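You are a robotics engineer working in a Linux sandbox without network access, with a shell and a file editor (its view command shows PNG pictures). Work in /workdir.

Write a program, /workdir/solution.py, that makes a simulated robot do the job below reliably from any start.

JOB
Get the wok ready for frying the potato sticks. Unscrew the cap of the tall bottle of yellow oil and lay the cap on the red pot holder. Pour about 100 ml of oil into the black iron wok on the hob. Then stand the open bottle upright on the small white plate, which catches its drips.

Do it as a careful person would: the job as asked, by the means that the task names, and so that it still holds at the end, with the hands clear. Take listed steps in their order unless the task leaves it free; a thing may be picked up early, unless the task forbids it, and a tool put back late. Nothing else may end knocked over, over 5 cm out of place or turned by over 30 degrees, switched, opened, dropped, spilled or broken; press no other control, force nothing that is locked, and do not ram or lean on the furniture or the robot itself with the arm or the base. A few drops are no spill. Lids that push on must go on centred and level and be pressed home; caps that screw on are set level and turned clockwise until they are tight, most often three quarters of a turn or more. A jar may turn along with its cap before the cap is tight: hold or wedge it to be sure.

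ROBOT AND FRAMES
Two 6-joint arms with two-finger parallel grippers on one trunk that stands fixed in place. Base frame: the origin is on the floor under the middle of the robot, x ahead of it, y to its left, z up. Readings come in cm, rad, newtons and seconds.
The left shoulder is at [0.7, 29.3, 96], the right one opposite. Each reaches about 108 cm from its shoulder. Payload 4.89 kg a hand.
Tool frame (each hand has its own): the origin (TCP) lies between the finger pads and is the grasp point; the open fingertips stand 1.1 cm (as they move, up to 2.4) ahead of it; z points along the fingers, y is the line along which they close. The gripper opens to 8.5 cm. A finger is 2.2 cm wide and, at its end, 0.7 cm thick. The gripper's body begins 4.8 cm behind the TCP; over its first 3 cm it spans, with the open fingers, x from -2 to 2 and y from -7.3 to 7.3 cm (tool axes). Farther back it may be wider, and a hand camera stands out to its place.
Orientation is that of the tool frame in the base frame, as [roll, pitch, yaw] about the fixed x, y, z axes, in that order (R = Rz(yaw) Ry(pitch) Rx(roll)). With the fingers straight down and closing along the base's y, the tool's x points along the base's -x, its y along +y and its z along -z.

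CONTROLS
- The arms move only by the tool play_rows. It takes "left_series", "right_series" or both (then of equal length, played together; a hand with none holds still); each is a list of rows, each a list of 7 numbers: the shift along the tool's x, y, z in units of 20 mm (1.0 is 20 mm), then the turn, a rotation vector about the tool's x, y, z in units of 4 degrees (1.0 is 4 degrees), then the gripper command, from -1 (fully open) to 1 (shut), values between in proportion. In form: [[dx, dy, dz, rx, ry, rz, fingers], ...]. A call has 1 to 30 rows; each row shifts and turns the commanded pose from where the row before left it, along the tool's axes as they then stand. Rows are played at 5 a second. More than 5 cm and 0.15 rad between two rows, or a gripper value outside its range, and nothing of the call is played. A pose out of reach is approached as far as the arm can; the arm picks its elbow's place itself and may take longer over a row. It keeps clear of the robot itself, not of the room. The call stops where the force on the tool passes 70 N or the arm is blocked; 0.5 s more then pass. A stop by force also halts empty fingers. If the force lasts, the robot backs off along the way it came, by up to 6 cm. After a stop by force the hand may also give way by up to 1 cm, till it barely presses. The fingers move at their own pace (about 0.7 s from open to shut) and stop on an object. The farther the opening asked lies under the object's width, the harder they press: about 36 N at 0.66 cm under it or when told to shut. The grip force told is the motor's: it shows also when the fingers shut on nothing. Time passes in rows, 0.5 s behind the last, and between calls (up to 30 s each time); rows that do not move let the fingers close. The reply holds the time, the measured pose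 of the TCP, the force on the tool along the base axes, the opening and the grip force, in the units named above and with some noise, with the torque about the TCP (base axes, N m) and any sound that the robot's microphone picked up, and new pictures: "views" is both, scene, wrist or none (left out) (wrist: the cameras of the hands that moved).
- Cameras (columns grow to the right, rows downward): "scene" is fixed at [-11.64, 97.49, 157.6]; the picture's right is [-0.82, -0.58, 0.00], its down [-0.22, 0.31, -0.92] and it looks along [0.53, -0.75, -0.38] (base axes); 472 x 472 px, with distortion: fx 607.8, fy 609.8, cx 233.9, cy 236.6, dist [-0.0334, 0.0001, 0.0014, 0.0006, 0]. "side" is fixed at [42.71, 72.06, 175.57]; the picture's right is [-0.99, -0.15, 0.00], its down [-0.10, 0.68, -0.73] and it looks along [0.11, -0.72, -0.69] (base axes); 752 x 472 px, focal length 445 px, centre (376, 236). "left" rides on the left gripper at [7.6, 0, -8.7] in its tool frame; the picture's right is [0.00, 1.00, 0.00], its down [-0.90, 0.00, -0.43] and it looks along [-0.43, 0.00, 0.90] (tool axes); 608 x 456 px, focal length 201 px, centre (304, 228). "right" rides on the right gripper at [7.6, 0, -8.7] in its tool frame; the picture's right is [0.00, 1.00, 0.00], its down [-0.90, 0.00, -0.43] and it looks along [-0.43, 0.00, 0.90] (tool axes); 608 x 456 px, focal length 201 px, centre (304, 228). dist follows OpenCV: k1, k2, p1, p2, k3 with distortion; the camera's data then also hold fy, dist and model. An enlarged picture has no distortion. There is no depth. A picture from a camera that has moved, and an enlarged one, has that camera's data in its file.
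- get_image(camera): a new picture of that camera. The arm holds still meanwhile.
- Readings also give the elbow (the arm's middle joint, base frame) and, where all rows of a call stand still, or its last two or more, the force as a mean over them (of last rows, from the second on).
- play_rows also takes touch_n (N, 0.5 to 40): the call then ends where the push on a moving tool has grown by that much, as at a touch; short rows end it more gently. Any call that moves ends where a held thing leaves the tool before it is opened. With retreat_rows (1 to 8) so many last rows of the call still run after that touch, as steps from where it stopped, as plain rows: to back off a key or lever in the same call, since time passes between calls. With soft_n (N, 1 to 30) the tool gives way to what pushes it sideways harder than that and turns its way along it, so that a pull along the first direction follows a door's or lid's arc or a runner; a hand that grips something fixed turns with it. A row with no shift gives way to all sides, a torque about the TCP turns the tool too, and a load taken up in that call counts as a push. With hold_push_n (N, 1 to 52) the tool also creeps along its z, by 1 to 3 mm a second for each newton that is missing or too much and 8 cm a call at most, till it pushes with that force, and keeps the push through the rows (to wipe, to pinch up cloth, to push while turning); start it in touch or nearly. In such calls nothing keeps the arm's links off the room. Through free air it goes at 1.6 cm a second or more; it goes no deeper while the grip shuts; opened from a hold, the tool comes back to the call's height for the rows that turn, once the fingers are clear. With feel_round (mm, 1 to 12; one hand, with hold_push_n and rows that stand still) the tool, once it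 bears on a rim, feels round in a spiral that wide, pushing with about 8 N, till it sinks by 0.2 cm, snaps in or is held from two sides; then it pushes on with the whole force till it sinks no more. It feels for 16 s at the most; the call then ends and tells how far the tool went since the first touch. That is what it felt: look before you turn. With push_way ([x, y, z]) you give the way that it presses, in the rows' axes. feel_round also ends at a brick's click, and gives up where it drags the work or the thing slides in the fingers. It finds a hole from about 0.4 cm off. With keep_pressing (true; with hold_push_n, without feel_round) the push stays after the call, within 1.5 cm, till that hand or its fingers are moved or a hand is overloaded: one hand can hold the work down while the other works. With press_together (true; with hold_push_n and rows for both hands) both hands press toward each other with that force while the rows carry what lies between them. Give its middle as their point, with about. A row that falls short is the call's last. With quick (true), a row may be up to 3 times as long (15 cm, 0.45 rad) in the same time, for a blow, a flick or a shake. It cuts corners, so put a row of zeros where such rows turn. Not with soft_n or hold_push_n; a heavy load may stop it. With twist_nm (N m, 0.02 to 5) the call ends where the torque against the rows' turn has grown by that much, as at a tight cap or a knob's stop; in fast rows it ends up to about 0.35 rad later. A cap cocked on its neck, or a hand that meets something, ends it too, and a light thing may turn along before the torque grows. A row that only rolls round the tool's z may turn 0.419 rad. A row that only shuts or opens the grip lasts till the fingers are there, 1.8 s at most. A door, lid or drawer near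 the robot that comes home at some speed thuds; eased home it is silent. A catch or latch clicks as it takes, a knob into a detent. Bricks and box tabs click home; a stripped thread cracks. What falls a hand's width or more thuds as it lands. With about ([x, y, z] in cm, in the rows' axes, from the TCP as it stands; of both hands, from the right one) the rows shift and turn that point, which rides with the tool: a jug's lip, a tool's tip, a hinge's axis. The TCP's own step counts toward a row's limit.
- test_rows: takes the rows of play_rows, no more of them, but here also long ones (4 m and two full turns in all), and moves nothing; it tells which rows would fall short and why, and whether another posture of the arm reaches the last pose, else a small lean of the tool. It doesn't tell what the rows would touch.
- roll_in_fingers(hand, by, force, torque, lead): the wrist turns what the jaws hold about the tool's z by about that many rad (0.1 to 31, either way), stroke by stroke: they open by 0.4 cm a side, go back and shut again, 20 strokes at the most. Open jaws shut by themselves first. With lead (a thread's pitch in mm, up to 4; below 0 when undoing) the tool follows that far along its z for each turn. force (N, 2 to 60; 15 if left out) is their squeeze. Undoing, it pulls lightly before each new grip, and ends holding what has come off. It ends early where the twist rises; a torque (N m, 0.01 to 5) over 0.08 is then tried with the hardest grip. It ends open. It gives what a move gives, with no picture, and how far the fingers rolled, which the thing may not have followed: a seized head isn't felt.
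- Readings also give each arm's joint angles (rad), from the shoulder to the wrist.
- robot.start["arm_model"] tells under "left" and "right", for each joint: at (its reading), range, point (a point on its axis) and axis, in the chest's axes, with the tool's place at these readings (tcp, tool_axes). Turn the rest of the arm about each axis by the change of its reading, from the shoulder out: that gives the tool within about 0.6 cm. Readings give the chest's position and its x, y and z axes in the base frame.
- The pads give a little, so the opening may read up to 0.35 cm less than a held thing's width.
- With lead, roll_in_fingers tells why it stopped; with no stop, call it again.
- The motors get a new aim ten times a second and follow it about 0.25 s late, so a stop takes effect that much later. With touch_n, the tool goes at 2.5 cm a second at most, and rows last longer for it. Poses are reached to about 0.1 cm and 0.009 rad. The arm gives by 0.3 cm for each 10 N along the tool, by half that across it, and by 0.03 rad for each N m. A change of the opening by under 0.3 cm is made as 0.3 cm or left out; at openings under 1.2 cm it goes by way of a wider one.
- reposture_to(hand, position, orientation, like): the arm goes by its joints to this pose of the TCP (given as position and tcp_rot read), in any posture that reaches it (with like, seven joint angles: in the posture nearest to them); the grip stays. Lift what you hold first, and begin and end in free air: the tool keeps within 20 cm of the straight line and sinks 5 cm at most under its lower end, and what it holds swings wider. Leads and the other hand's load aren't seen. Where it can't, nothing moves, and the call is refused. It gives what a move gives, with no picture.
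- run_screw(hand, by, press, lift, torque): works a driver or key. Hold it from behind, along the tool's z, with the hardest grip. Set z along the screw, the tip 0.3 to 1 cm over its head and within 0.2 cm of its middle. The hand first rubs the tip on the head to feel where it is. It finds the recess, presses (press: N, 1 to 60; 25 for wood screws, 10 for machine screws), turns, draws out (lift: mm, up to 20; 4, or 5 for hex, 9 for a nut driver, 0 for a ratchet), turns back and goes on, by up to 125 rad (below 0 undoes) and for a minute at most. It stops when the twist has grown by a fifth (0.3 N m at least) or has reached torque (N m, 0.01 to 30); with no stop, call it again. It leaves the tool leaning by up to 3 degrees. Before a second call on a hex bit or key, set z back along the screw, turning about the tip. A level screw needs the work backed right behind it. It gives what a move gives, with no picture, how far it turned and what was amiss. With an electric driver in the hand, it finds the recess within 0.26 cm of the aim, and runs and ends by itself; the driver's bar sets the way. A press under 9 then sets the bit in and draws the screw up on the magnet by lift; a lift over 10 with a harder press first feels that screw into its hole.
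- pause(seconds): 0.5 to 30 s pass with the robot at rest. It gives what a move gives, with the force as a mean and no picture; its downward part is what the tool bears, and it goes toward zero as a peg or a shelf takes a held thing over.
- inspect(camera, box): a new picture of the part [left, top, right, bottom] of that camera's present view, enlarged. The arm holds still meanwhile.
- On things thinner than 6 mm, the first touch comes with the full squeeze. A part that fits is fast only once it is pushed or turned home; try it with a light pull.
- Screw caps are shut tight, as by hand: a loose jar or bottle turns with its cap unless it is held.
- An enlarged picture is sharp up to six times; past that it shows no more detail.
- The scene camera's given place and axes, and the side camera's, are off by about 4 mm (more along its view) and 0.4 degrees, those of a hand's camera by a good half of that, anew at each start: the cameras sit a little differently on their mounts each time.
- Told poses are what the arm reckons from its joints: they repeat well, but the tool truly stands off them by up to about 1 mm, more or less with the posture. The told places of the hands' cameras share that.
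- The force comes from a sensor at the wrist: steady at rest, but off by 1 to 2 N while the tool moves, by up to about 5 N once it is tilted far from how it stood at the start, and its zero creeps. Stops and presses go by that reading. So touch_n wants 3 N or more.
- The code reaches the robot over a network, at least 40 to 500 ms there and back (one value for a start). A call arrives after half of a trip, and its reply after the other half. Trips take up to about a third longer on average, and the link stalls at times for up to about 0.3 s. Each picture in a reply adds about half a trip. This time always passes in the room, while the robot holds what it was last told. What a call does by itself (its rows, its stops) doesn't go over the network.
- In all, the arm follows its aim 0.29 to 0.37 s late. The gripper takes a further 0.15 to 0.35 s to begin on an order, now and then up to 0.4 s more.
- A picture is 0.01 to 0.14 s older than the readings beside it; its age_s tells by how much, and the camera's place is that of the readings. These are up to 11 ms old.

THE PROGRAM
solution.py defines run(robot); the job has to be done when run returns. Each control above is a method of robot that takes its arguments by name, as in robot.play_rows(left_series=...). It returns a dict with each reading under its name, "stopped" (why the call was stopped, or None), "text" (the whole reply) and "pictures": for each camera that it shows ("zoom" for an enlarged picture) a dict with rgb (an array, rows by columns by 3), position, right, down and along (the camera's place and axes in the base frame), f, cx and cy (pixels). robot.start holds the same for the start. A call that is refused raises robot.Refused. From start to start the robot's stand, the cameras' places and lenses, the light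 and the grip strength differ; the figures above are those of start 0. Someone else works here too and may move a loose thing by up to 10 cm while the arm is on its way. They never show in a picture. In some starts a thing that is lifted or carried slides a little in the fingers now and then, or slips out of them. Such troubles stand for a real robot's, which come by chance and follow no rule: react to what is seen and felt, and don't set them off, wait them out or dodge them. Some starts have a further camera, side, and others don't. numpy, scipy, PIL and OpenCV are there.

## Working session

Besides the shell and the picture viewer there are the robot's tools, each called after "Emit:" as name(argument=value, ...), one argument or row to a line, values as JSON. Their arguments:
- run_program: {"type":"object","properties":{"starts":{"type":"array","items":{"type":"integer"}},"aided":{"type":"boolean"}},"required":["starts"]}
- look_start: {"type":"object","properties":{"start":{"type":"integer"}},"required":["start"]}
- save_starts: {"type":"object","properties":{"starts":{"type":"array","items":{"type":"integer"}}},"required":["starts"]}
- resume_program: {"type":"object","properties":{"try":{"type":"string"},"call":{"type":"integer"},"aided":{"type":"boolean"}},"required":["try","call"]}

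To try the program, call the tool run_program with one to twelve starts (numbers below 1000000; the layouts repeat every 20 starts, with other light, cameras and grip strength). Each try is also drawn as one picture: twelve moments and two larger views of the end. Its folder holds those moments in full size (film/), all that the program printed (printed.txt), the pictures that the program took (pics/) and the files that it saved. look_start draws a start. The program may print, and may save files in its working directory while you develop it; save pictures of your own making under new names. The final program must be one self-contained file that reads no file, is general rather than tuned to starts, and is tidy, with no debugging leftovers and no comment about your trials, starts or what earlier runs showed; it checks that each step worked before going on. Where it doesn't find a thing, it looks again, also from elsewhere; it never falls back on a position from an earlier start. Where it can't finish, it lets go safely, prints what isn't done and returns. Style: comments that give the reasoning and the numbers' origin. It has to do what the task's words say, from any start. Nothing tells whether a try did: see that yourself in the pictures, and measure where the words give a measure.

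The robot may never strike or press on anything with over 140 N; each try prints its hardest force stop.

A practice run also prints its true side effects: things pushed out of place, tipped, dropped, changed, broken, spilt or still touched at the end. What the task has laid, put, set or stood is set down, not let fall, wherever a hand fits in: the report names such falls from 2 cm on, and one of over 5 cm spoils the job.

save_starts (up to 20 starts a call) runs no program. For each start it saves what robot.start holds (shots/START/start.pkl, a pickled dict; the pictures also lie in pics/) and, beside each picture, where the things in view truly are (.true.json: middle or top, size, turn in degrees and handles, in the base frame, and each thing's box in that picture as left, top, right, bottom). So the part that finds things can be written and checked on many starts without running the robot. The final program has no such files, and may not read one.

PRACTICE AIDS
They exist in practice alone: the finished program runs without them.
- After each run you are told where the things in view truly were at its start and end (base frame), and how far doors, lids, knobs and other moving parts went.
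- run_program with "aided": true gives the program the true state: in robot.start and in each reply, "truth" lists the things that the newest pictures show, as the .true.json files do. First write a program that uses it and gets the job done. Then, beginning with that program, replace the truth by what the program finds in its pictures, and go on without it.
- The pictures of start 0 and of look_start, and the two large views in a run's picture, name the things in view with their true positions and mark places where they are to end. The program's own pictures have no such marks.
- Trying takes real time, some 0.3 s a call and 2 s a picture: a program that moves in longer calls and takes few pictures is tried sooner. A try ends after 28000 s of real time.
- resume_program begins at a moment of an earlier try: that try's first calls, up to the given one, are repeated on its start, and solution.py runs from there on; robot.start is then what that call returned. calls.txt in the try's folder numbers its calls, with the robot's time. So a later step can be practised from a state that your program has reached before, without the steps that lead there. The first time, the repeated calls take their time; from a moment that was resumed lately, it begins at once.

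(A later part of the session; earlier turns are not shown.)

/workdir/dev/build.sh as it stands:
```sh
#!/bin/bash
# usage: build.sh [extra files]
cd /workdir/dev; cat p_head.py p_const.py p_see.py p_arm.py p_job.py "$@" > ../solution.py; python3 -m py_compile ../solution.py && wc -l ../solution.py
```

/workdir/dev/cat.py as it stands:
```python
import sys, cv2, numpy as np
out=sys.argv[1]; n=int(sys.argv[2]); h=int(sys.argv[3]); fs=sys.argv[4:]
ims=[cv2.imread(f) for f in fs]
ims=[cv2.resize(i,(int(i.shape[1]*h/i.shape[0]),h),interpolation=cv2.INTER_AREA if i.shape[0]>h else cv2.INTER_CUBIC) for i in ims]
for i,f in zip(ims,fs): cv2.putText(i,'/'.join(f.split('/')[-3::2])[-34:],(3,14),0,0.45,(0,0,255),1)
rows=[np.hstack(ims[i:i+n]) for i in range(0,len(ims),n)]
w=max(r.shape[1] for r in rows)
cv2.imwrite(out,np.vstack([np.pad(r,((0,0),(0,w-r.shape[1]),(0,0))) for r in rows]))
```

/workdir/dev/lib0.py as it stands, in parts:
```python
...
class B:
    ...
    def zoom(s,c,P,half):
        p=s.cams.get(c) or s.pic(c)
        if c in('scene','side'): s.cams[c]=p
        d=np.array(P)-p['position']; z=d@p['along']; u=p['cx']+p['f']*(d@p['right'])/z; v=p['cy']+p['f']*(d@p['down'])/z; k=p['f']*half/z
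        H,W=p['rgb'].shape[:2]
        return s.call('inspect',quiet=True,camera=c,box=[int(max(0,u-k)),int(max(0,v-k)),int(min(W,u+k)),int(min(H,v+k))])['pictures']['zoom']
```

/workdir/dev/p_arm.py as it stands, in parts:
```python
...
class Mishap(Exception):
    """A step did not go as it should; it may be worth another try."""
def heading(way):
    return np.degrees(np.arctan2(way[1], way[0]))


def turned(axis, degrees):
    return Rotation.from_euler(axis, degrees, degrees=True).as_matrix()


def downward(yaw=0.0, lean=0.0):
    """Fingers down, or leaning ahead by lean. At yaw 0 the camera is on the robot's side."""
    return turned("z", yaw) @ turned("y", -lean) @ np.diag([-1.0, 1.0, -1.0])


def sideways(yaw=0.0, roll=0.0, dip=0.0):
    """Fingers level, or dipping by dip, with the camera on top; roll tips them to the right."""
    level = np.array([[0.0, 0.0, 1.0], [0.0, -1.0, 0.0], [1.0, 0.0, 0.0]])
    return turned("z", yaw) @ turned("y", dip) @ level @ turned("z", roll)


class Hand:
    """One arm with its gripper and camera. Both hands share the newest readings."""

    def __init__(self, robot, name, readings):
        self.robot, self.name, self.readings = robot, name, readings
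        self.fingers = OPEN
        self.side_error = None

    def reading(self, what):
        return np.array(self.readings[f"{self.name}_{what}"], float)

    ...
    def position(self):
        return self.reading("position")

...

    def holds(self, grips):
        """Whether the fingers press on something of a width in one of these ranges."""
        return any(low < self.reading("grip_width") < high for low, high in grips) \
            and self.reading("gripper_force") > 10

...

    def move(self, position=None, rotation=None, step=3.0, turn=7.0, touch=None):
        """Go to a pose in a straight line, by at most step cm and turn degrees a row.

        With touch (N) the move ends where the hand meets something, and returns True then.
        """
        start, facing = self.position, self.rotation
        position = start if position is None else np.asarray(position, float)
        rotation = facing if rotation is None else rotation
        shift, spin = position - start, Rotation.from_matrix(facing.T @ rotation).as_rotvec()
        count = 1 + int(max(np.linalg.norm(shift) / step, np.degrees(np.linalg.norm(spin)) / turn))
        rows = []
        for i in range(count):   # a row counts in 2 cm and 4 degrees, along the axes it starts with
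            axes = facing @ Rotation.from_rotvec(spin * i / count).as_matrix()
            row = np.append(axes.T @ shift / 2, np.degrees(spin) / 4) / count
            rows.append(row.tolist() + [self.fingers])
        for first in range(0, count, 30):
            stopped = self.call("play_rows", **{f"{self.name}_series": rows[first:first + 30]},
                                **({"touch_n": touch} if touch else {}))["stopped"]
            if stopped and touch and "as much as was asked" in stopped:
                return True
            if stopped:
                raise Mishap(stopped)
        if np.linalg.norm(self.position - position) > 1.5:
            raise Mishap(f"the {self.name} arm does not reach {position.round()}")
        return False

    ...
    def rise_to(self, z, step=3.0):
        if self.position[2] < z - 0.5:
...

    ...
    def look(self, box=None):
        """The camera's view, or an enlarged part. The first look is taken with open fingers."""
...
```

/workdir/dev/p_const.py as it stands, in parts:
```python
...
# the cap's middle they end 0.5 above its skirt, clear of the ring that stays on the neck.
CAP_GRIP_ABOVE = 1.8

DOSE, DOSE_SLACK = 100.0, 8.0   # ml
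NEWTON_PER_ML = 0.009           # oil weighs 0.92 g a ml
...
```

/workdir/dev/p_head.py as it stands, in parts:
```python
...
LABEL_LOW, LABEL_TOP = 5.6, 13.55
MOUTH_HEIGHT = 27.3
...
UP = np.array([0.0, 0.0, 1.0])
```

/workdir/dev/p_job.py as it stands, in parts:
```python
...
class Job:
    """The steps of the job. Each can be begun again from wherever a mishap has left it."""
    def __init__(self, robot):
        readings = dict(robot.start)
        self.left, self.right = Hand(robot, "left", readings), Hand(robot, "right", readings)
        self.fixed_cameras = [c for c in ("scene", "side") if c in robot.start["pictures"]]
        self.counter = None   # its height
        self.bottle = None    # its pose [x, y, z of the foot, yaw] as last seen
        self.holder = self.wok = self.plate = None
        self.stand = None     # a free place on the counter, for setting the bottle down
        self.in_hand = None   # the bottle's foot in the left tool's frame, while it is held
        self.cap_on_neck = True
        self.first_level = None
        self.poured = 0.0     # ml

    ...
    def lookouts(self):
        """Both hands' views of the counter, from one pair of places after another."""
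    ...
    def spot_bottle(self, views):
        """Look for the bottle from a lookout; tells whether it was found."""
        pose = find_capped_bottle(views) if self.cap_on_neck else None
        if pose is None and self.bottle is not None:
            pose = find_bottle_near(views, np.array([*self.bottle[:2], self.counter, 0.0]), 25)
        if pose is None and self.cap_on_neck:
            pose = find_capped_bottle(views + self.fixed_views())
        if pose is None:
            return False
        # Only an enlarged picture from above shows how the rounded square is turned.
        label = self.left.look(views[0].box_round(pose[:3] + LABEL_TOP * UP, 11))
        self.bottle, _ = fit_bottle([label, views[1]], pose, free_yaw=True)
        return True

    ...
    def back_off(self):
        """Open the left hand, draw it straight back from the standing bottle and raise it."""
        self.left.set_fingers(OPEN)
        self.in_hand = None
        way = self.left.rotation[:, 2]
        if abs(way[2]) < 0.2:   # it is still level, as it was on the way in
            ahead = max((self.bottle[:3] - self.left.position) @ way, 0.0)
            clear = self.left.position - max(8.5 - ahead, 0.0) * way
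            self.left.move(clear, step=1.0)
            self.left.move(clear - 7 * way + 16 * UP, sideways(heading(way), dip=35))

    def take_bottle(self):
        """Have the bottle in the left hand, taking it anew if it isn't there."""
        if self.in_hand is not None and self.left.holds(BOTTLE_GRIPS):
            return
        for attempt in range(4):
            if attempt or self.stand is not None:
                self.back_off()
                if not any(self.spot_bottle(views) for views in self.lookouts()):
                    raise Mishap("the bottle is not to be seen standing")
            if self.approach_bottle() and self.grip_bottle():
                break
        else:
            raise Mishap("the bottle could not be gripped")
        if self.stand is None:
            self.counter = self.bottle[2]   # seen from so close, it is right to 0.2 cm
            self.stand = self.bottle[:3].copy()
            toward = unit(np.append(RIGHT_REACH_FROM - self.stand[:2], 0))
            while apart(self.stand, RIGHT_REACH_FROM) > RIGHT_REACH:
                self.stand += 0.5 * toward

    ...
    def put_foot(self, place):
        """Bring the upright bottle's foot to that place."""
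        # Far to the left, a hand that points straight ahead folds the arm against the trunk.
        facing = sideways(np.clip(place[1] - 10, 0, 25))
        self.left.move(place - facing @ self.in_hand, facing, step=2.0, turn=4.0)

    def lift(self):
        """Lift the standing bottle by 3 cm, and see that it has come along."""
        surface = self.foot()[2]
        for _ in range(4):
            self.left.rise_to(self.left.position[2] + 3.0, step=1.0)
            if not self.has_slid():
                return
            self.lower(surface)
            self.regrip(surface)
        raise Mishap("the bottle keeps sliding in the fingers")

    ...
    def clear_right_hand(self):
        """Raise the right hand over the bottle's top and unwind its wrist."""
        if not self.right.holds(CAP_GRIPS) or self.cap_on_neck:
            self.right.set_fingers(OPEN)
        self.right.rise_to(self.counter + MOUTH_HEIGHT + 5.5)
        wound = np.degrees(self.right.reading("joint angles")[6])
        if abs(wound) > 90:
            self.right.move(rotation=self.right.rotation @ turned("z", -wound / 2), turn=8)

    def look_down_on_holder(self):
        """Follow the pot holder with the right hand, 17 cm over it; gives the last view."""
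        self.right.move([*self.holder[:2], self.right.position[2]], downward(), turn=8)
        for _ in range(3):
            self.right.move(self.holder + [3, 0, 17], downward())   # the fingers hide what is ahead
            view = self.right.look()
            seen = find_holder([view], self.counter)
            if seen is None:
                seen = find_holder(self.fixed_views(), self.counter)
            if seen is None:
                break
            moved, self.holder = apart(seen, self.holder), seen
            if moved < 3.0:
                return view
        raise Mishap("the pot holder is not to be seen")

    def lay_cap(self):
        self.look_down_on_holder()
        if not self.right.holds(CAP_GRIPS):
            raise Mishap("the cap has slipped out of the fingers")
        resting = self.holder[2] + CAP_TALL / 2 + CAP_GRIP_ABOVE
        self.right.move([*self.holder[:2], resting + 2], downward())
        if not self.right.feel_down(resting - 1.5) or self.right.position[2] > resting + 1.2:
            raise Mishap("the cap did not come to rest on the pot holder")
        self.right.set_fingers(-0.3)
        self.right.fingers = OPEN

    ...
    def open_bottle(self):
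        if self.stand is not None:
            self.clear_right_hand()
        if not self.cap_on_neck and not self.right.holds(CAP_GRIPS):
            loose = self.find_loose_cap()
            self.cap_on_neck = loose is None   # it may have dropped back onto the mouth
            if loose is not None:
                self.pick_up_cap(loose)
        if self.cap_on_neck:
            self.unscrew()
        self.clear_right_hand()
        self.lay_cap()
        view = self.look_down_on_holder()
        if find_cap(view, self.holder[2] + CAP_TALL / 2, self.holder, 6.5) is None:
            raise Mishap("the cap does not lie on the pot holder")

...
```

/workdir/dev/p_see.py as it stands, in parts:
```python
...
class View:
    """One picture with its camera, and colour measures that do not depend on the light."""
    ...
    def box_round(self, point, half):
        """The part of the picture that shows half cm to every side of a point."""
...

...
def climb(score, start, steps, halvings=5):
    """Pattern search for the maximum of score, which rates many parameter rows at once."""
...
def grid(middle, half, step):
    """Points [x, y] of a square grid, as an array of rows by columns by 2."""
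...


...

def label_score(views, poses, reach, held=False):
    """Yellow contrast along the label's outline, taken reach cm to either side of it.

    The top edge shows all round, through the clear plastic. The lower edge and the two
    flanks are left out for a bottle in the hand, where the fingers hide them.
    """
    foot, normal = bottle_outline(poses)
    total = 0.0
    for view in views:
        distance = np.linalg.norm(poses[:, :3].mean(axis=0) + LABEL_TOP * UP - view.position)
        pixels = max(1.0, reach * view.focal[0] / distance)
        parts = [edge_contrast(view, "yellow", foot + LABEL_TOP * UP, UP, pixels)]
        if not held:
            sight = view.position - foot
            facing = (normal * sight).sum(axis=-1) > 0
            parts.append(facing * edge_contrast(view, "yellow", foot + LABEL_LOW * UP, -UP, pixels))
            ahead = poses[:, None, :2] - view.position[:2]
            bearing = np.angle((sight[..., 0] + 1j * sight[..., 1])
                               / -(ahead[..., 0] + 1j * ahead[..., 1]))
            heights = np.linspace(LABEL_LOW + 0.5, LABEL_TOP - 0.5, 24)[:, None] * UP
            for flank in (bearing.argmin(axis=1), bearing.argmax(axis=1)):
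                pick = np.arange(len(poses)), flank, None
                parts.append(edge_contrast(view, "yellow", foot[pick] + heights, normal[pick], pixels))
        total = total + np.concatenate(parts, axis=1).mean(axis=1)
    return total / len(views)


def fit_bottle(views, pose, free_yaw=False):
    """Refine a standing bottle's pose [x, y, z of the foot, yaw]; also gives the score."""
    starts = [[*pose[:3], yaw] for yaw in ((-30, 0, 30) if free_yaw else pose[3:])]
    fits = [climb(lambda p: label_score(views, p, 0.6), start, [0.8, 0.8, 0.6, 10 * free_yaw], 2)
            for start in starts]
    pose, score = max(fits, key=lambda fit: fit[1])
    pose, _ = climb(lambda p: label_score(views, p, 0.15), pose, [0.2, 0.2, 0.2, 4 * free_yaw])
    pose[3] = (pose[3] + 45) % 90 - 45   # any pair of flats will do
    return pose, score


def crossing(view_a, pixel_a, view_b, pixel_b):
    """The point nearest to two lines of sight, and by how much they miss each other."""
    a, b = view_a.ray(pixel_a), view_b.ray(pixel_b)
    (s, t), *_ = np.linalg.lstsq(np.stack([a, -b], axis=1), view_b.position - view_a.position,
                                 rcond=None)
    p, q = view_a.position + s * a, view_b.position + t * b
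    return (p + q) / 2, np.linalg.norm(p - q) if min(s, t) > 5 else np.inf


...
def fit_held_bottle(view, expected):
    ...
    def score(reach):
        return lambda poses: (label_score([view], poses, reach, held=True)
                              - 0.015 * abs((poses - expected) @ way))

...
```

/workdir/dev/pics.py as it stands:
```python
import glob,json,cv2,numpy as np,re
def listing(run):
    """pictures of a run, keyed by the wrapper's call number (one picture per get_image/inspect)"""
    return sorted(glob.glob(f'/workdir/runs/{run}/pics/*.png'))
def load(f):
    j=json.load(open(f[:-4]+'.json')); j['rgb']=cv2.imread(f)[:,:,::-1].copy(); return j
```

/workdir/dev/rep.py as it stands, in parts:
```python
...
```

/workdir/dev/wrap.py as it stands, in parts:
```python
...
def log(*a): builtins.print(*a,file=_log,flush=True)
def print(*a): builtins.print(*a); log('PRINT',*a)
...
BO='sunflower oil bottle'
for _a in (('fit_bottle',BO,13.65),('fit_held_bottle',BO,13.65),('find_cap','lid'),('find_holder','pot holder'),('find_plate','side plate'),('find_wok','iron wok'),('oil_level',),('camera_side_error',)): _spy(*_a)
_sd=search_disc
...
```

```bash
cd /workdir; python3 - <<'EOF'
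def sub(fn, a, b):
    s=open(fn).read(); assert s.count(a)==1,(fn,a,s.count(a)); open(fn,'w').write(s.replace(a,b))
C,S,A,J='dev/p_const.py','dev/p_see.py','dev/p_arm.py','dev/p_job.py'
sub(A,'''    def holds(self, grips):''','''    def unwound(self, most):
        """The present rotation, rolled toward the middle of the wrist's range by most at most."""
        wound = np.degrees(self.reading("joint angles")[6])
        return self.rotation @ turned("z", -np.clip(wound, -most, most))

    def holds(self, grips):''')
sub(J,'''        self.right.rise_to(self.counter + MOUTH_HEIGHT + 5.5)
        wound = np.degrees(self.right.reading("joint angles")[6])
        if abs(wound) > 90:
            self.right.move(rotation=self.right.rotation @ turned("z", -wound / 2), turn=8)
''','''        self.right.rise_to(self.counter + OVER_BOTTLE)
        if abs(self.right.reading("joint angles")[6]) > np.pi / 2:
            self.right.move(rotation=self.right.unwound(80), turn=8)
''')
sub(J,'''        self.right.move([*self.holder[:2], self.right.position[2]], downward(), turn=8)
        for _ in range(3):
            self.right.move(self.holder + [3, 0, 17], downward())   # the fingers hide what is ahead
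''','''        for _ in range(3):   # a little ahead of it, as the fingers hide what is ahead
            self.right.move(self.holder + [3, 0, 17], downward(), turn=8)
''')
sub(J,'''    def lay_cap(self):
        self.look_down_on_holder()
''','''    def lay_cap(self):
        self.right.rise_to(self.counter + OVER_BOTTLE)
        # Unscrewing leaves the wrist near the end of its range; it comes back on the way.
        self.right.move([*self.holder[:2], self.right.position[2]], self.right.unwound(55),
                        step=3.8, turn=8)
        self.look_down_on_holder()
''')
sub(J,'''        self.clear_right_hand()
        self.lay_cap()
        view =''','''        self.lay_cap()
        view =''')
sub(C,"CAP_GRIP_ABOVE = 1.8\n","CAP_GRIP_ABOVE = 1.8\nOVER_BOTTLE = MOUTH_HEIGHT + 5.5   # a held cap passes over the bottle with the TCP this high\n")
EOF
cat > dev/inj2.py <<'EOF'

# ---- dev: offset remembered places, as if the things had been moved after the survey
import os
_rng=np.random.default_rng(int.from_bytes(os.urandom(4),'little'))
def _off():
    a=_rng.uniform(0,2*np.pi); return _rng.uniform(5,10)*np.array([np.cos(a),np.sin(a)])
_sv=Job.survey
def sv(self):
    _sv(self)
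    for n in ('bottle','holder','plate','wok'):
        o=_off(); getattr(self,n)[:2]+=o; log('!!OFFSET',n,o)
Job.survey=sv
EOF
dev/build.sh wrap.py inj2.py
```

```text
1097 ../solution.py
```

Emit:
run_program(
  starts=[0,1,3,4,5,6],
  aided=true,
)

```text
start 0: the program ran to its end; ended at 175 s after 108 calls; force stops 0; side effects: none; picture: runs/016_start0/film.png
truly, at the start (base frame, cm): sunflower oil bottle middle [60.0, 7.0, 103.6], turned -90.0 degrees; iron wok middle [79.0, -23.5, 100.0], turned 38.0 degrees; side plate middle [56.0, 27.0, 91.0], turned -90.0 degrees; lid middle [60.0, 7.0, 116.7], turned -90.0 degrees
truly, at the end (base frame, cm): sunflower oil bottle middle [56.0, 26.9, 104.3], turned -74.0 degrees; iron wok middle [79.0, -23.5, 100.0], turned 38.0 degrees; side plate middle [56.0, 27.0, 91.0], turned -90.0 degrees; lid middle [50.7, -21.4, 91.9], turned 90.0 degrees; pot holder middle [51.0, -20.0, 90.6], turned 0.0 degrees; potato stick middle [74.0, 17.5, 93.3], turned 58.0 degrees; potato stick middle [76.1, 14.5, 92.9], turned -2.0 degrees; potato stick middle [75.6, 12.7, 92.2], turned -17.0 degrees; potato stick middle [76.9, 16.7, 92.3], turned -23.0 degrees; potato stick middle [76.9, 15.8, 92.0], turned -21.0 degrees; potato stick middle [76.3, 13.6, 91.9], turned -15.0 degrees; scalloped glass bowl middle [77.0, 15.5, 92.6], turned -90.0 degrees
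truly, parts that move: top drawer slides from 0 (shut) to 475 (open) mm: 0 at the start, 0 to 0 on the way, 0 at the end; right lid clamp turns from 0 (shut) to 115 (open) degrees: -0 at the start, -0 to -0 on the way, -0 at the end
Done: about 98 ml poured.

start 1: the program ran to its end; ended at 177 s after 105 calls; force stops 0; side effects: none; picture: runs/016_start1/film.png
truly, at the start (base frame, cm): sunflower oil bottle middle [65.0, 2.0, 103.6], turned -90.0 degrees; iron wok middle [84.0, -28.5, 100.0], turned 38.0 degrees; side plate middle [61.0, 22.0, 91.0], turned -90.0 degrees; lid middle [65.0, 2.0, 116.7], turned -90.0 degrees; pot holder middle [56.0, -25.0, 90.6], turned 0.0 degrees
truly, at the end (base frame, cm): sunflower oil bottle middle [60.2, 21.9, 104.3], turned -78.0 degrees; iron wok middle [84.0, -28.5, 100.0], turned 38.0 degrees; side plate middle [61.0, 22.0, 91.0], turned -90.0 degrees; lid middle [53.7, -26.4, 91.9], turned 89.0 degrees; pot holder middle [56.0, -25.0, 90.6], turned 0.0 degrees; potato stick middle [79.0, 12.5, 93.3], turned 58.0 degrees; potato stick middle [81.1, 9.5, 92.9], turned -2.0 degrees
truly, parts that move: top drawer slides from 0 (shut) to 475 (open) mm: 0 at the start, 0 to 0 on the way, 0 at the end; right lid clamp turns from 0 (shut) to 115 (open) degrees: -0 at the start, -0 to -0 on the way, -0 at the end; front lid clamp turns from 0 (shut) to 115 (open) degrees: -0 at the start, -0 to -0 on the way, -0 at the end
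Done: about 102 ml poured.

start 3: the program ran to its end; ended at 180 s after 98 calls; force stops 0; side effects: none; picture: runs/016_start3/film.png
truly, at the start (base frame, cm): sunflower oil bottle middle [60.0, 7.0, 103.6], turned -90.0 degrees; iron wok middle [79.0, -23.5, 100.0], turned 38.0 degrees; side plate middle [56.0, 27.0, 91.0], turned -90.0 degrees; lid middle [60.0, 7.0, 116.7], turned -90.0 degrees; pot holder middle [51.0, -20.0, 90.6], turned 0.0 degrees
truly, at the end (base frame, cm): sunflower oil bottle middle [56.0, 26.8, 104.3], turned -74.0 degrees; iron wok middle [79.0, -23.5, 100.0], turned 38.0 degrees; side plate middle [56.0, 27.0, 91.0], turned -90.0 degrees; lid middle [50.6, -21.3, 91.9], turned 89.0 degrees; pot holder middle [51.0, -20.0, 90.6], turned 0.0 degrees; potato stick middle [74.0, 17.5, 93.3], turned 58.0 degrees; potato stick middle [76.1, 14.5, 92.9], turned -2.0 degrees; potato stick middle [75.6, 12.7, 92.2], turned -17.0 degrees; potato stick middle [76.9, 16.7, 92.3], turned -23.0 degrees; potato stick middle [76.9, 15.8, 92.0], turned -21.0 degrees; potato stick middle [76.3, 13.6, 91.9], turned -15.0 degrees; scalloped glass bowl middle [77.0, 15.5, 92.6], turned -90.0 degrees; potato stick middle [77.6, 18.2, 92.0], turned -22.0 degrees; potato stick middle [76.7, 11.5, 92.5], turned -5.0 degrees
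truly, parts that move: top drawer slides from 0 (shut) to 475 (open) mm: 0 at the start, 0 to 0 on the way, 0 at the end; right lid clamp turns from 0 (shut) to 115 (open) degrees: -0 at the start, -0 to -0 on the way, -0 at the end
Done: about 103 ml poured.

start 4: the program ran to its end; ended at 183 s after 101 calls; force stops 0; side effects: none; picture: runs/016_start4/film.png
truly, at the start (base frame, cm): sunflower oil bottle middle [65.0, 2.0, 103.6], turned -90.0 degrees; iron wok middle [84.0, -28.5, 100.0], turned 38.0 degrees; side plate middle [61.0, 22.0, 91.0], turned -90.0 degrees; lid middle [65.0, 2.0, 116.7], turned -90.0 degrees
truly, at the end (base frame, cm): sunflower oil bottle middle [60.9, 22.2, 104.3], turned -79.0 degrees; iron wok middle [84.0, -28.5, 100.0], turned 38.0 degrees; side plate middle [61.0, 22.0, 91.0], turned -90.0 degrees; lid middle [55.6, -26.1, 91.9], turned 89.0 degrees; pot holder middle [56.0, -25.0, 90.6], turned 0.0 degrees; potato stick middle [79.0, 12.5, 93.3], turned 58.0 degrees; potato stick middle [81.1, 9.5, 92.9], turned -2.0 degrees; potato stick middle [81.9, 11.7, 92.3], turned -23.0 degrees; potato stick middle [80.6, 7.7, 92.2], turned -17.0 degrees
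truly, parts that move: right lid clamp turns from 0 (shut) to 115 (open) degrees: -0 at the start, -0 to -0 on the way, -0 at the end; top drawer slides from 0 (shut) to 475 (open) mm: 0 at the start, 0 to 0 on the way, 0 at the end; second drawer slides from 0 (shut) to 475 (open) mm: 0 at the start, 0 to 0 on the way, 0 at the end
Done: about 110 ml poured.

start 5: the program ran to its end; ended at 45 s after 27 calls; force stops 0; side effects: none; picture: runs/016_start5/film.png
truly, at the start (base frame, cm): sunflower oil bottle middle [65.0, 7.0, 103.6], turned -90.0 degrees; iron wok middle [84.0, -23.5, 100.0], turned 38.0 degrees; side plate middle [61.0, 27.0, 91.0], turned -90.0 degrees; lid middle [65.0, 7.0, 116.7], turned -90.0 degrees
truly, at the end (base frame, cm): sunflower oil bottle middle [65.0, 7.0, 103.6], turned -90.0 degrees; iron wok middle [84.0, -23.5, 100.0], turned 38.0 degrees; side plate middle [61.0, 27.0, 91.0], turned -90.0 degrees; lid middle [65.0, 7.0, 116.7], turned -90.0 degrees; pot holder middle [56.0, -20.0, 90.6], turned 0.0 degrees; potato stick middle [80.6, 12.7, 92.2], turned -17.0 degrees; potato stick middle [81.7, 11.5, 92.5], turned -5.0 degrees; potato stick middle [81.1, 14.5, 92.9], turned -2.0 degrees; potato stick middle [79.0, 17.5, 93.3], turned 58.0 degrees; potato stick middle [82.3, 11.1, 91.0], turned -2.0 degrees; potato stick middle [81.3, 13.6, 91.9], turned -15.0 degrees; potato stick middle [82.5, 14.5, 92.1], turned -19.0 degrees; potato stick middle [81.9, 15.8, 92.1], turned -20.0 degrees; scalloped glass bowl middle [82.0, 15.5, 92.6], turned -90.0 degrees; skimmer middle [88.5, -1.5, 90.9], turned 2.0 degrees; potato stick middle [81.9, 16.7, 92.3], turned -23.0 degrees
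While laying the cap on the pot holder: the left arm does not reach [ 48.  -7. 118.].
While laying the cap on the pot holder: the left arm does not reach [ 48.  -7. 118.].
While laying the cap on the pot holder: the left arm does not reach [ 48.  -7. 118.].
While laying the cap on the pot holder: the left arm does not reach [ 48.  -7. 118.].
Not done: laying the cap on the pot holder; pouring 100 ml into the wok; standing the bottle on the plate.

start 6: the program ran to its end; ended at 183 s after 100 calls; force stops 0; side effects: none; picture: runs/016_start6/film.png
truly, at the start (base frame, cm): sunflower oil bottle middle [60.0, 7.0, 103.6], turned -90.0 degrees; iron wok middle [79.0, -23.5, 100.0], turned 38.0 degrees; side plate middle [56.0, 27.0, 91.0], turned -90.0 degrees; lid middle [60.0, 7.0, 116.7], turned -90.0 degrees; pot holder middle [51.0, -20.0, 90.6], turned 0.0 degrees
truly, at the end (base frame, cm): sunflower oil bottle middle [56.3, 26.7, 104.3], turned -76.0 degrees; iron wok middle [79.0, -23.5, 100.0], turned 38.0 degrees; side plate middle [56.0, 27.0, 91.0], turned -90.0 degrees; lid middle [49.1, -21.3, 91.9], turned 88.0 degrees; pot holder middle [51.0, -20.1, 90.6], turned 0.0 degrees; potato stick middle [74.0, 17.5, 93.3], turned 58.0 degrees; potato stick middle [76.1, 14.5, 92.9], turned -2.0 degrees; potato stick middle [75.6, 12.7, 92.2], turned -17.0 degrees; potato stick middle [76.9, 16.7, 92.3], turned -23.0 degrees; potato stick middle [76.9, 15.8, 92.0], turned -21.0 degrees
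truly, parts that move: right lid clamp turns from 0 (shut) to 115 (open) degrees: -0 at the start, -0 to -0 on the way, -0 at the end
Done: about 93 ml poured.
```

```bash
cd /workdir; python3 dev/rep.py 016 | cut -c1-330; cut -c1-150 runs/016_start5/log.txt | sed -n 8,42p; grep -A8 " roll_in" runs/016_start0/log.txt | cut -c1-110
```

```text
016_start0 L 9.16>7.22 | !!OFFSET bottle [-5.59  3.34] | !!OFFSET holder [ 0.48 -5.24] | !!OFFSET plate [ 9.18 -3.16] | !!OFFSET wok [8.25 2.38] | HOLD 91.09 16.2 15.8 | Done: about 98 ml poured. | rat 0.69,0.63,0.87,0.89,0.47,0.65,0.34
016_start1 L 10.06>8.04 | !!OFFSET bottle [4.74 5.09] | !!OFFSET holder [-7.2  -0.81] | !!OFFSET plate [6.28 5.32] | !!OFFSET wok [-5.98 -4.02] | HOLD 90.23 13.0 12.5 | Done: about 102 ml poured. | rat 0.64,0.97,0.82,0.83,0.99,0.76,0.28
016_start3 L 10.68>8.64 | !!OFFSET bottle [-5.18  6.55] | !!OFFSET holder [2.43 5.57] | !!OFFSET plate [ 7.95 -1.67] | !!OFFSET wok [4.31 5.6 ] | HOLD 90.0 7.1 7.4 | Done: about 103 ml poured. | rat 0.67,0.9,0.89,0.87,0.94,0.69,0.35
016_start4 L 9.98>7.80 | !!OFFSET bottle [-5.49  4.33] | !!OFFSET holder [-3.01 -7.86] | !!OFFSET plate [-2.11 -8.51] | !!OFFSET wok [ 1.92 -5.48] | HOLD 90.46 10.7 10.7 | Done: about 110 ml poured. | rat 0.63,0.92,0.87,0.88,0.95,0.68,0.29
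016_start5 L  | !!OFFSET bottle [ 5.86 -2.63] | !!OFFSET holder [ 7.57 -2.84] | !!OFFSET plate [7.48 6.28] | !!OFFSET wok [ 6.83 -6.03] | While laying the cap on the pot holder: the left arm does not reach [ 48.  -7. 118.]. | While laying the cap on the pot holder: the left arm does not reach [ 48.  -7. 118.]. | While laying the
016_start6 L 11.42>9.58 | !!OFFSET bottle [ 0.78 -7.69] | !!OFFSET holder [-4.6  -2.25] | !!OFFSET plate [-2.56 -6.97] | !!OFFSET wok [ 1.1  -7.45] | HOLD 88.91 9.9 9.5 | Done: about 93 ml poured. | rat 0.73,0.93,0.81,0.81,0.98,0.76,0.3
  rating 0.71
FIND_WOK 5 [ 83.62 -23.   103.99] err [-0.38  0.5   3.99]
  rating 0.94
FIND_PLATE 5 [60.9  26.85 91.19] err [-0.1  -0.15  0.19]
!!OFFSET bottle [ 5.86 -2.63]
!!OFFSET holder [ 7.57 -2.84]
!!OFFSET plate [7.48 6.28]
!!OFFSET wok [ 6.83 -6.03]
  6 play_rows left 13.8 [ 54.38  -3.69 101.91] F [-4.2  4.2  5. ] j 2 w 8.52 0.0 
FIT_BOTTLE 7 [67.97 11.32 89.01 26.75] 0.097 err [ 2.97  4.32 -0.94]
  8 play_rows left 16.2 [ 54.4   -3.66 101.94] F [-4.4  4.2  5.1] j 2 w 8.52 0.0 
  9 play_rows left 17.4 [ 54.4   -3.66 101.94] F [-4.4  4.2  5.2] j 2 w 8.52 0.1 
  10 play_rows left 19.4 [ 51.09  -5.35 110.5 ] F [-3.6  2.8  3.3] j 64 w 8.52 0.1 {'left hand out of reach, approached as far as the arm can': 'row 4
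PRINT While laying the cap on the pot holder: the left arm does not reach [ 48.  -7. 118.].
  11 play_rows left 21.3 [ 54.42  -3.71 101.93] F [-3.8  4.1  4.5] j 1 w 8.52 0.0 
FIT_BOTTLE 12 [65.11  9.59 89.94 26.75] 0.09 err [ 0.11  2.59 -0.01]
  13 play_rows left 23.6 [ 54.42  -3.72 101.93] F [-3.9  4.4  4.6] j 1 w 8.52 0.1 
  14 play_rows left 24.8 [ 54.42  -3.72 101.93] F [-3.7  4.   4.7] j 1 w 8.52 0.0 
  15 play_rows left 26.8 [ 51.07  -5.43 110.47] F [-3.2  2.1  3.3] j 65 w 8.52 0.0 {'left hand out of reach, approached as far as the arm can': 'row 4
PRINT While laying the cap on the pot holder: the left arm does not reach [ 48.  -7. 118.].
  16 play_rows left 28.6 [ 54.56  -3.7  102.03] F [-3.4  3.4  4.9] j -1 w 8.52 0.0 
FIT_BOTTLE 17 [65.09  9.54 89.95 26.75] 0.085 err [ 0.09  2.54 -0.  ]
  18 play_rows left 30.9 [ 54.56  -3.73 102.06] F [-3.5  3.6  4.8] j 0 w 8.52 0.1 
  19 play_rows left 32.2 [ 54.56  -3.73 102.06] F [-3.5  3.6  4.5] j 0 w 8.52 0.0 
  20 play_rows left 34.1 [ 51.21  -5.36 110.47] F [-2.6  2.9  3.6] j 64 w 8.52 0.1 {'left hand out of reach, approached as far as the arm can': 'row 4
PRINT While laying the cap on the pot holder: the left arm does not reach [ 48.  -7. 118.].
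  21 play_rows left 36.0 [ 54.46  -3.75 101.99] F [-4.1  3.7  5.6] j 0 w 8.52 0.1 
FIT_BOTTLE 22 [65.2   9.62 89.95 26.75] 0.085 err [ 0.2   2.62 -0.  ]
  23 play_rows left 38.3 [ 54.46  -3.77 102.  ] F [-4.   3.8  5.3] j 1 w 8.52 0.0 
  24 play_rows left 39.6 [ 54.46  -3.77 102.  ] F [-4.1  3.6  5.4] j 1 w 8.52 0.0 
  25 play_rows left 41.5 [ 51.12  -5.42 110.48] F [-2.6  3.2  3.3] j 64 w 8.52 0.1 {'left hand out of reach, approached as far as the arm can': 'row 4
PRINT While laying the cap on the pot holder: the left arm does not reach [ 48.  -7. 118.].
  26 play_rows right 43.2 [ 41.98 -22.   128.05] F [-1.2  0.5  1.9] j 12 w 8.52 0.1 
  27 play_rows left 44.8 [ 51.12  -5.41 110.5 ] F [-2.7  3.2  3. ] j 64 w 8.52 0.0 
PRINT Not done: laying the cap on the pot holder; pouring 100 ml into the wok; standing the bottle on the plate.
  41 roll_in_fingers right 85.0 [ 58.27   5.24 119.26] F [-1.1 -0.5 -0.5] j -149 w 3.64 35.9 {'stopped': 'it h
  42 play_rows right 87.3 [ 58.32   5.25 122.23] F [-0.2 -0.3  0. ] j -149 w 3.64 35.3 
  43 play_rows right 88.3 [ 58.34   5.28 122.74] F [-0.4 -0.2 -1.1] j -149 w 3.64 35.9 
  44 play_rows right 90.9 [ 51.25 -26.48 122.81] F [ 0.1 -0.4  0. ] j -122 w 3.64 35.2 
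  45 play_rows right 94.8 [ 54.32 -26.38 108.34] F [-0.2 -0.4  0.4] j 3 w 3.64 35.5 
FIND_HOLDER 46 [ 50.8  -21.4   91.17] err [-0.2  -1.4   0.57]
  47 play_rows right 96.2 [ 53.8  -21.37 108.17] F [-0.7 -1.1 -0.1] j 9 w 3.64 35.4 
FIND_HOLDER 48 [ 50.65 -21.35  91.16] err [-0.35 -1.35  0.56]
  49 play_rows right 98.1 [ 50.63 -21.41  95.89] F [ 0.2 -0.4  0. ] j 9 w 3.64 35.3 
```

```bash
cd /workdir; for f in runs/01[3-6]*/log.txt; do echo -n "$(dirname $f | cut -d/ -f2) "; grep -m3 "^FIT_BOTTLE [45] " $f | cut -d' ' -f3- | sed 's/err.*//' | tr '\n' '|'; echo; done; ls runs/016_start5/pics | head -14 | grep png
```

```text
013_start13 [64.96  6.87 90.44  0.  ] 0.044 |[65.76  6.26 89.34  1.25] 0.049 |
013_start14 [65.32  6.54 90.08  0.  ] 0.043 |[66.01  6.09 89.02  3.75] 0.048 |
013_start15 [65.45  7.08 89.58  0.  ] 0.051 |[65.45  6.83 89.84  0.25] 0.052 |
013_start16 [65.53  7.05 90.18  0.  ] 0.044 |[65.32  6.96 90.15 -9.5 ] 0.047 |
013_start17 [65.17  7.09 89.63  0.  ] 0.054 |[65.04  7.07 89.66  0.  ] 0.061 |
013_start18 [64.87  7.15 90.1   0.  ] 0.05 |[64.8   7.09 90.1   1.25] 0.055 |
013_start19 [64.92  7.07 90.34  0.  ] 0.056 |[64.8   6.97 90.43  0.5 ] 0.059 |
013_start8 [64.6   6.99 90.16  0.  ] 0.045 |[64.5   6.94 89.92  0.5 ] 0.049 |
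014_start0 [60.07  6.79 90.22  0.  ] 0.041 |[60.06  6.79 90.2   0.5 ] 0.046 |
014_start1 [64.96  2.35 89.82  0.  ] 0.048 |[65.    2.2  89.87  0.25] 0.053 |
014_start3 [60.08  6.93 90.2   0.  ] 0.047 |[60.1   6.92 90.19  1.5 ] 0.051 |
014_start4 [64.94  1.73 90.34  0.  ] 0.053 |[64.78  1.72 90.25  0.75] 0.061 |
014_start5 [65.04  6.91 90.48  0.  ] 0.046 |[64.98  6.87 90.53  0.75] 0.053 |
014_start6 [60.54  7.18 89.65  0.  ] 0.051 |[60.5   6.85 89.96  2.25] 0.053 |
015_start0 [60.07  6.81 90.23  0.  ] 0.042 |[60.06  6.8  90.2   1.  ] 0.047 |
015_start1 [64.97  2.35 89.83  0.  ] 0.049 |[64.98  2.2  89.9   0.25] 0.053 |
015_start3 [60.11  6.94 90.18  0.  ] 0.047 |[60.12  6.94 90.19  1.25] 0.051 |
015_start4 [64.94  1.72 90.36  0.  ] 0.053 |[64.79  1.72 90.24  0.75] 0.061 |
015_start5 [65.04  6.89 90.51  0.  ] 0.046 |[64.99  6.88 90.51  0.5 ] 0.047 |
016_start0 [60.07  6.81 90.23  0.  ] 0.042 |[60.05  6.8  90.21  0.75] 0.047 |
016_start1 [64.92  2.28 89.93  0.  ] 0.05 |[64.98  2.21 89.9   0.  ] 0.053 |
016_start3 [60.08  6.93 90.19  0.  ] 0.047 |[60.11  6.92 90.19  1.5 ] 0.052 |
016_start4 [64.93  1.72 90.34  0.  ] 0.053 |[64.79  1.71 90.23  0.75] 0.061 |
016_start5 [65.04  6.9  90.51  0.  ] 0.046 |[64.7   7.   90.49 26.75] 0.046 |
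016_start6 [60.51  7.17 89.65  0.  ] 0.051 |[60.5   6.87 89.95  1.5 ] 0.053 |
000_left.png
000_right.png
000_scene.png
000_side.png
004_left.png
005_right.png
006_zoom.png
```

```bash
cd /workdir; python3 dev/cat.py dev/v.png 4 420 runs/016_start5/pics/006_zoom.png runs/013_start16/pics/006_zoom.png runs/013_start13/pics/006_zoom.png runs/013_start17/pics/006_zoom.png; python3 -c "
import json; print(json.load(open('runs/016_start5/pics/006_zoom.json')))"
```

```text
{'position': [39.18, 17.94, 137.59], 'right': [-0.0009, -1.0, 0.0017], 'down': [-0.9425, 0.0003, -0.3342], 'along': [0.3342, -0.0019, -0.9425], 'f': 832.1, 'cx': 73.9, 'cy': 505.7, 'age_s': 0.072}
```

View /workdir/dev/v.png

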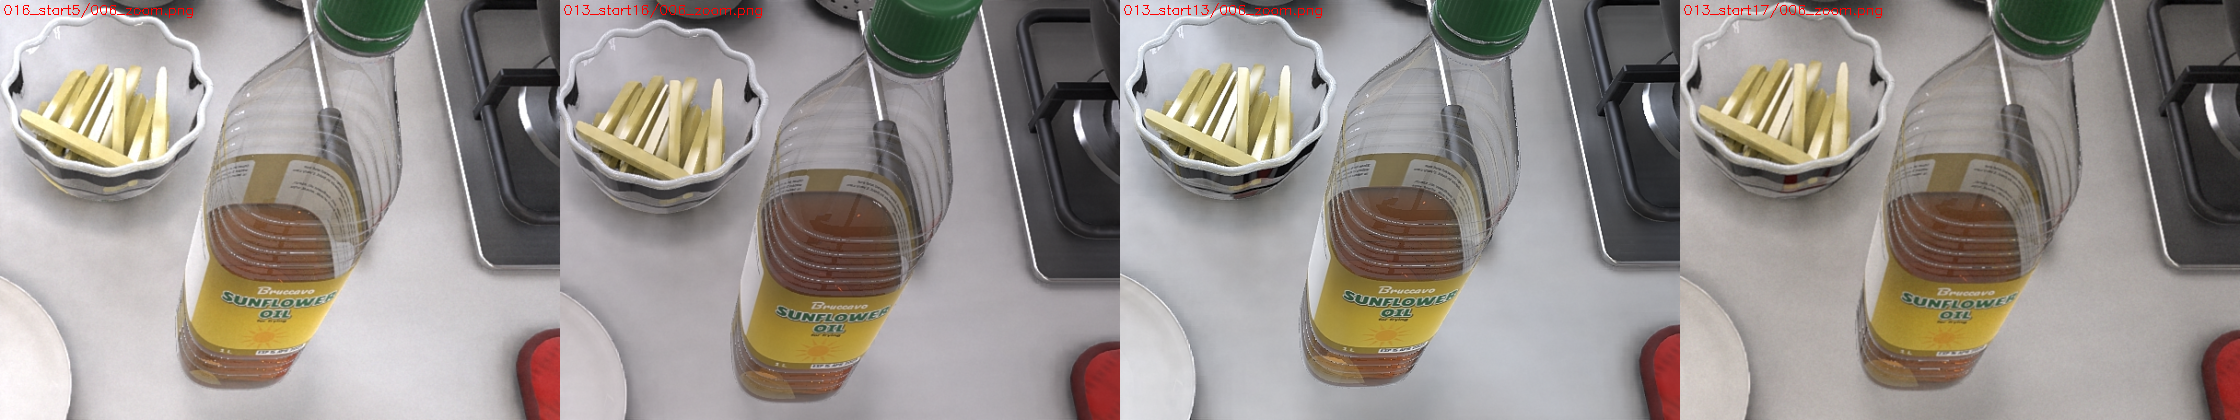

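```bash
cd /workdir; cat > dev/t13.py <<'EOF'
import sys,glob,re,time; sys.path.insert(0,'/workdir/dev')
for f in ('p_head','p_const','p_see'): exec(open(f'/workdir/dev/{f}.py').read())
from pics import load
import json
np.set_printoptions(precision=2,suppress=True,linewidth=220)
def cases():
    for d in sorted(glob.glob('/workdir/runs/01[3-6]_*')):
        L=open(d+'/log.txt').read().splitlines()
        zs=sorted(glob.glob(d+'/pics/*zoom.png'))
        big=[z for z in zs if json.load(open(z[:-4]+'.json'))['position'][2]>130]
        fits=[(i,l) for i,l in enumerate(L) if l.startswith('FIT_BOTTLE')]
        pairs=[(a,b) for (i,a),(j,b) in zip(fits,fits[1:]) if j==i+1 and int(b.split()[1])==int(a.split()[1])+1]
        for k,(z,(a,b)) in enumerate(zip(big,pairs)):
            pose=np.array(re.findall(r'\[([^\]]*)\]',a)[0].split(),float)
            yield d.split('/')[-1],k,z,pose,float(re.findall(r'\[([^\]]*)\]',b)[0].split()[3])
if __name__=='__main__':
  for name,k,z,pose,old in cases():
    if k>1 or (k and '013' not in name) or name[:3] in('014','015'): continue
    v=View(load(z)); out=[]; t=time.time()
    yaws=np.arange(-45,45,7.5)
    for held,reach in ((False,0.15),(True,0.15)):
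        pr=[]
        for y in yaws:
            p,_=climb(lambda p:label_score([v],p,0.4,held),[*pose[:3],y],[0.4,0.4,0,0],2)
            p,s=climb(lambda p:label_score([v],p,reach,held),p,[0.15,0.15,0.3*(not held),0],3); pr.append(s)
        pr=np.array(pr); out.append('%5.1f %s'%(yaws[pr.argmax()],(pr/pr.max()*99).astype(int)))
    print(name,k,'%5.1f'%old,*out,round(time.time()-t,1))
EOF
python3 dev/t13.py
```

```text
013_start13 0   1.2   0.0 [44 70 70 51 57 80 99 86 68 56 49 47]   0.0 [25 27 29 32 43 74 99 73 40 34 31 28] 0.3
013_start13 1  14.0  15.0 [61 56 45 44 43 45 55 79 99 89 80 65]  15.0 [28 23 32 40 46 40 53 84 99 60 46 39] 0.3
013_start14 0   3.8   0.0 [58 66 42 49 55 75 99 79 68 55 47 40]   0.0 [23 27 30 30 44 77 99 67 42 31 22 22] 0.3
013_start14 1  12.0   0.0 [85 81 79 59 63 90 99 97 91 94 83 85]  15.0 [75 82 78 57 86 85 69 92 99 78 64 88] 0.3
013_start15 0   0.2   0.0 [62 40 70 76 56 78 99 85 71 58 50 53]   0.0 [24 24 35 29 50 81 99 72 46 32 22 24] 0.4
013_start15 1  19.0  22.5 [57 50 42 37 37 38 55 67 97 99 82 72]  15.0 [26 26 28 37 44 46 44 70 99 86 52 47] 0.3
013_start16 0  -9.5   0.0 [41 39 41 48 56 75 99 85 65 58 47 46]   0.0 [36 38 39 47 60 70 99 84 52 44 40 35] 0.3
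013_start17 0   0.0   0.0 [42 72 42 74 56 77 99 81 66 58 52 42]   0.0 [24 26 29 35 42 73 99 71 42 29 27 23] 0.3
013_start17 1  17.2  15.0 [56 48 42 36 39 38 56 66 99 97 79 68]  15.0 [37 27 24 31 37 43 36 67 99 85 46 41] 0.2
013_start18 0   1.2   0.0 [40 70 69 47 56 77 99 88 69 56 50 42]   0.0 [25 28 29 36 41 68 99 78 42 34 31 20] 0.3
013_start19 0   0.5   0.0 [42 71 47 49 56 75 99 84 65 56 53 42]   0.0 [26 27 29 35 40 69 99 77 39 34 24 26] 0.3
013_start19 1  19.5  22.5 [62 53 45 42 40 38 41 60 93 99 83 73]  22.5 [35 22 28 20 34 41 30 57 98 99 56 36] 0.3
013_start8 0   0.5   0.0 [37 40 41 45 53 75 99 87 68 55 47 39]   0.0 [26 30 31 38 50 67 99 77 43 40 34 29] 0.2
016_start0 0   0.8   0.0 [45 53 40 46 56 79 99 82 69 48 43 46]   0.0 [22 25 32 31 39 73 99 64 41 33 18 20] 0.3
016_start1 0   0.0   0.0 [39 36 35 41 50 75 99 83 61 48 48 41]   0.0 [22 23 27 29 36 66 99 71 37 28 32 19] 0.3
016_start3 0   1.5   0.0 [38 50 39 45 57 79 99 86 64 50 42 40]   0.0 [21 24 28 32 36 72 99 73 40 32 23 21] 0.3
016_start4 0   0.8   0.0 [38 45 36 42 52 77 99 82 57 47 47 37]   0.0 [24 23 28 30 36 71 99 74 38 34 23 23] 0.3
016_start5 0  26.8   0.0 [65 73 72 48 56 78 99 88 70 57 53 46]   0.0 [24 26 27 32 39 71 99 73 42 31 28 24] 0.4
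016_start6 0   1.5   0.0 [41 45 54 60 60 79 99 83 65 57 50 44]   0.0 [29 31 38 46 53 82 99 69 49 36 33 27] 0.3
```

```bash
cd /workdir; python3 - <<'EOF'
def sub(fn, a, b):
    s=open(fn).read(); assert s.count(a)==1,(fn,a,s.count(a)); open(fn,'w').write(s.replace(a,b))
C,S,A,J='dev/p_const.py','dev/p_see.py','dev/p_arm.py','dev/p_job.py'
s=open(S).read()
a=s.index("def fit_bottle("); b=s.index("def crossing(")
s=s[:a]+'''def fit_bottle(views, pose):
    """Refine the place of a standing bottle's pose [x, y, z of the foot, yaw], with a score."""
    pose, score = climb(lambda p: label_score(views, p, 0.6), pose, [0.8, 0.8, 0.6, 0], 2)
    pose, _ = climb(lambda p: label_score(views, p, 0.15), pose, [0.2, 0.2, 0.2, 0])
    return pose, score


def bottle_yaw(view, pose):
    """How the bottle is turned, from an enlarged view down on the label's squarish top edge."""
    poses = np.array([[*xy, pose[2], yaw] for xy in grid(pose, 2.4, 0.3).reshape(-1, 2)
                      for yaw in np.arange(-45, 45, 7.5)])
    rough = poses[label_score([view], poses, 0.2, top_only=True).argmax()]
    pose, _ = climb(lambda p: label_score([view], p, 0.15, top_only=True), rough, [0.15, 0.15, 0, 3])
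    return (pose[3] + 60) % 90 - 60   # any flats will do, and from the left the arm comes easiest


'''+s[b:]
s=s.replace("def label_score(views, poses, reach, held=False):","def label_score(views, poses, reach, top_only=False):").replace("if not held:","if not top_only:").replace("held=True","top_only=True")
s=s.replace('''    The top edge shows all round, through the clear plastic. The lower edge and the two
    flanks are left out for a bottle in the hand, where the fingers hide them.''','''    The top edge shows all round, through the clear plastic. The lower edge counts where it
    faces the camera, and the two flanks where the label turns out of sight.''')
open(S,'w').write(s)
sub(J,'''        # Only an enlarged picture from above shows how the rounded square is turned.
        label = self.left.look(views[0].box_round(pose[:3] + LABEL_TOP * UP, 11))
        self.bottle, _ = fit_bottle([label, views[1]], pose, free_yaw=True)
''','''        label = self.left.look(views[0].box_round(pose[:3] + LABEL_TOP * UP, 11))
        self.bottle = np.append(pose[:3], bottle_yaw(label, pose))
''')
sub(J,'''        self.stand = None     # a free''','''        self.approached = False   # whether the left hand has left its first lookout
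        self.stand = None     # a free''')
sub(J,'''        for attempt in range(4):
            if attempt or self.stand is not None:
                self.back_off()
                if not any(self.spot_bottle(views) for views in self.lookouts()):
                    raise Mishap("the bottle is not to be seen standing")
''','''        for _ in range(4):
            if self.approached:
                self.back_off()
                if not any(self.spot_bottle(views) for views in self.lookouts()):
                    raise Mishap("the bottle is not to be seen standing")
            self.approached = True
''')
sub(J,'''            self.left.move(clear, step=1.0)
            self.left.move(clear - 7 * way + 16 * UP, sideways(heading(way), dip=35))
''','''            self.left.move(clear, step=1.0, slack=3)
            self.left.move(clear - 7 * way + 16 * UP, sideways(easy_yaw(self.bottle), dip=35), slack=9)
''')
sub(J,'''        # Far to the left, a hand that points straight ahead folds the arm against the trunk.
        facing = sideways(np.clip(place[1] - 10, 0, 25))
''','''        facing = sideways(easy_yaw(place))
''')
sub(A,'''class Hand:''','''def easy_yaw(place):
    """The level left hand's yaw at that place: far left, yaw 0 folds the arm against the trunk."""
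    return np.clip(place[1] - 10, 0, 25)


class Hand:''')
sub(A,'''turn=7.0, touch=None):
        """Go to a pose in a straight line, by at most step cm and turn degrees a row.

        With touch (N) the move ends where the hand meets something, and returns True then.
''','''turn=7.0, touch=None, slack=1.5):
        """Go to a pose in a straight line, by at most step cm and turn degrees a row.

        With touch (N) the move ends where the hand meets something, and returns True then.
        Otherwise the hand has to arrive within slack cm.
''')
sub(A,"self.position - position) > 1.5:","self.position - position) > slack:")
EOF
cat >> dev/t13.py <<'EOF'
EOF
cat > dev/t14.py <<'EOF'
from t13 import *
import t13
for name,k,z,pose,old in cases():
    v=View(load(z)); t=time.time(); print('%s/%d:%.0f>%.0f(%.2fs)'%(name[1:3]+name[9:],k,old,bottle_yaw(v,pose),time.time()-t),end=' ')
EOF
cd dev; python3 t14.py; cd ..; sed -i "s/('oil_level',),/('oil_level',),('bottle_yaw',),/" dev/wrap.py
```

```text
1313/0:1>1(0.14s) 1313/1:14>14(0.10s) 1313/2:16>17(0.10s) 1313/3:18>17(0.12s) 1314/0:4>-0(0.09s) 1314/1:12>13(0.10s) 1314/2:20>19(0.09s) 1314/3:10>12(0.11s) 1315/0:0>-2(0.10s) 1315/1:19>18(0.10s) 1315/2:16>16(0.10s) 1315/3:18>17(0.10s) 1316/0:-10>1(0.09s) 1317/0:0>1(0.10s) 1317/1:17>17(0.08s) 1317/2:17>16(0.10s) 1317/3:17>18(0.10s) 1318/0:1>2(0.09s) 1319/0:0>0(0.09s) 1319/1:20>20(0.09s) 1319/2:16>16(0.10s) 1319/3:17>17(0.10s) 138/0:0>1(0.10s) 140/0:0>-0(0.11s) 141/0:0>-0(0.10s) 143/0:2>1(0.09s) 144/0:1>-1(0.08s) 145/0:1>1(0.09s) 146/0:2>-2(0.11s) 150/0:1>-1(0.09s) 151/0:0>-0(0.09s) 153/0:1>1(0.09s) 154/0:1>-0(0.08s) 155/0:0>1(0.08s) 160/0:1>-1(0.08s) 160/1:0>-0(0.08s) 161/0:0>-0(0.08s) 161/1:0>-0(0.08s) 163/0:2>1(0.08s) 163/1:1>1(0.09s) 164/0:1>-1(0.08s) 164/1:0>-1(0.09s) 165/0:27>0(0.09s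) 166/0:2>-1(0.09s) 166/1:2>-2(0.09s) 
```

```bash
cd /workdir; dev/build.sh wrap.py
```

```text
1096 ../solution.py
```

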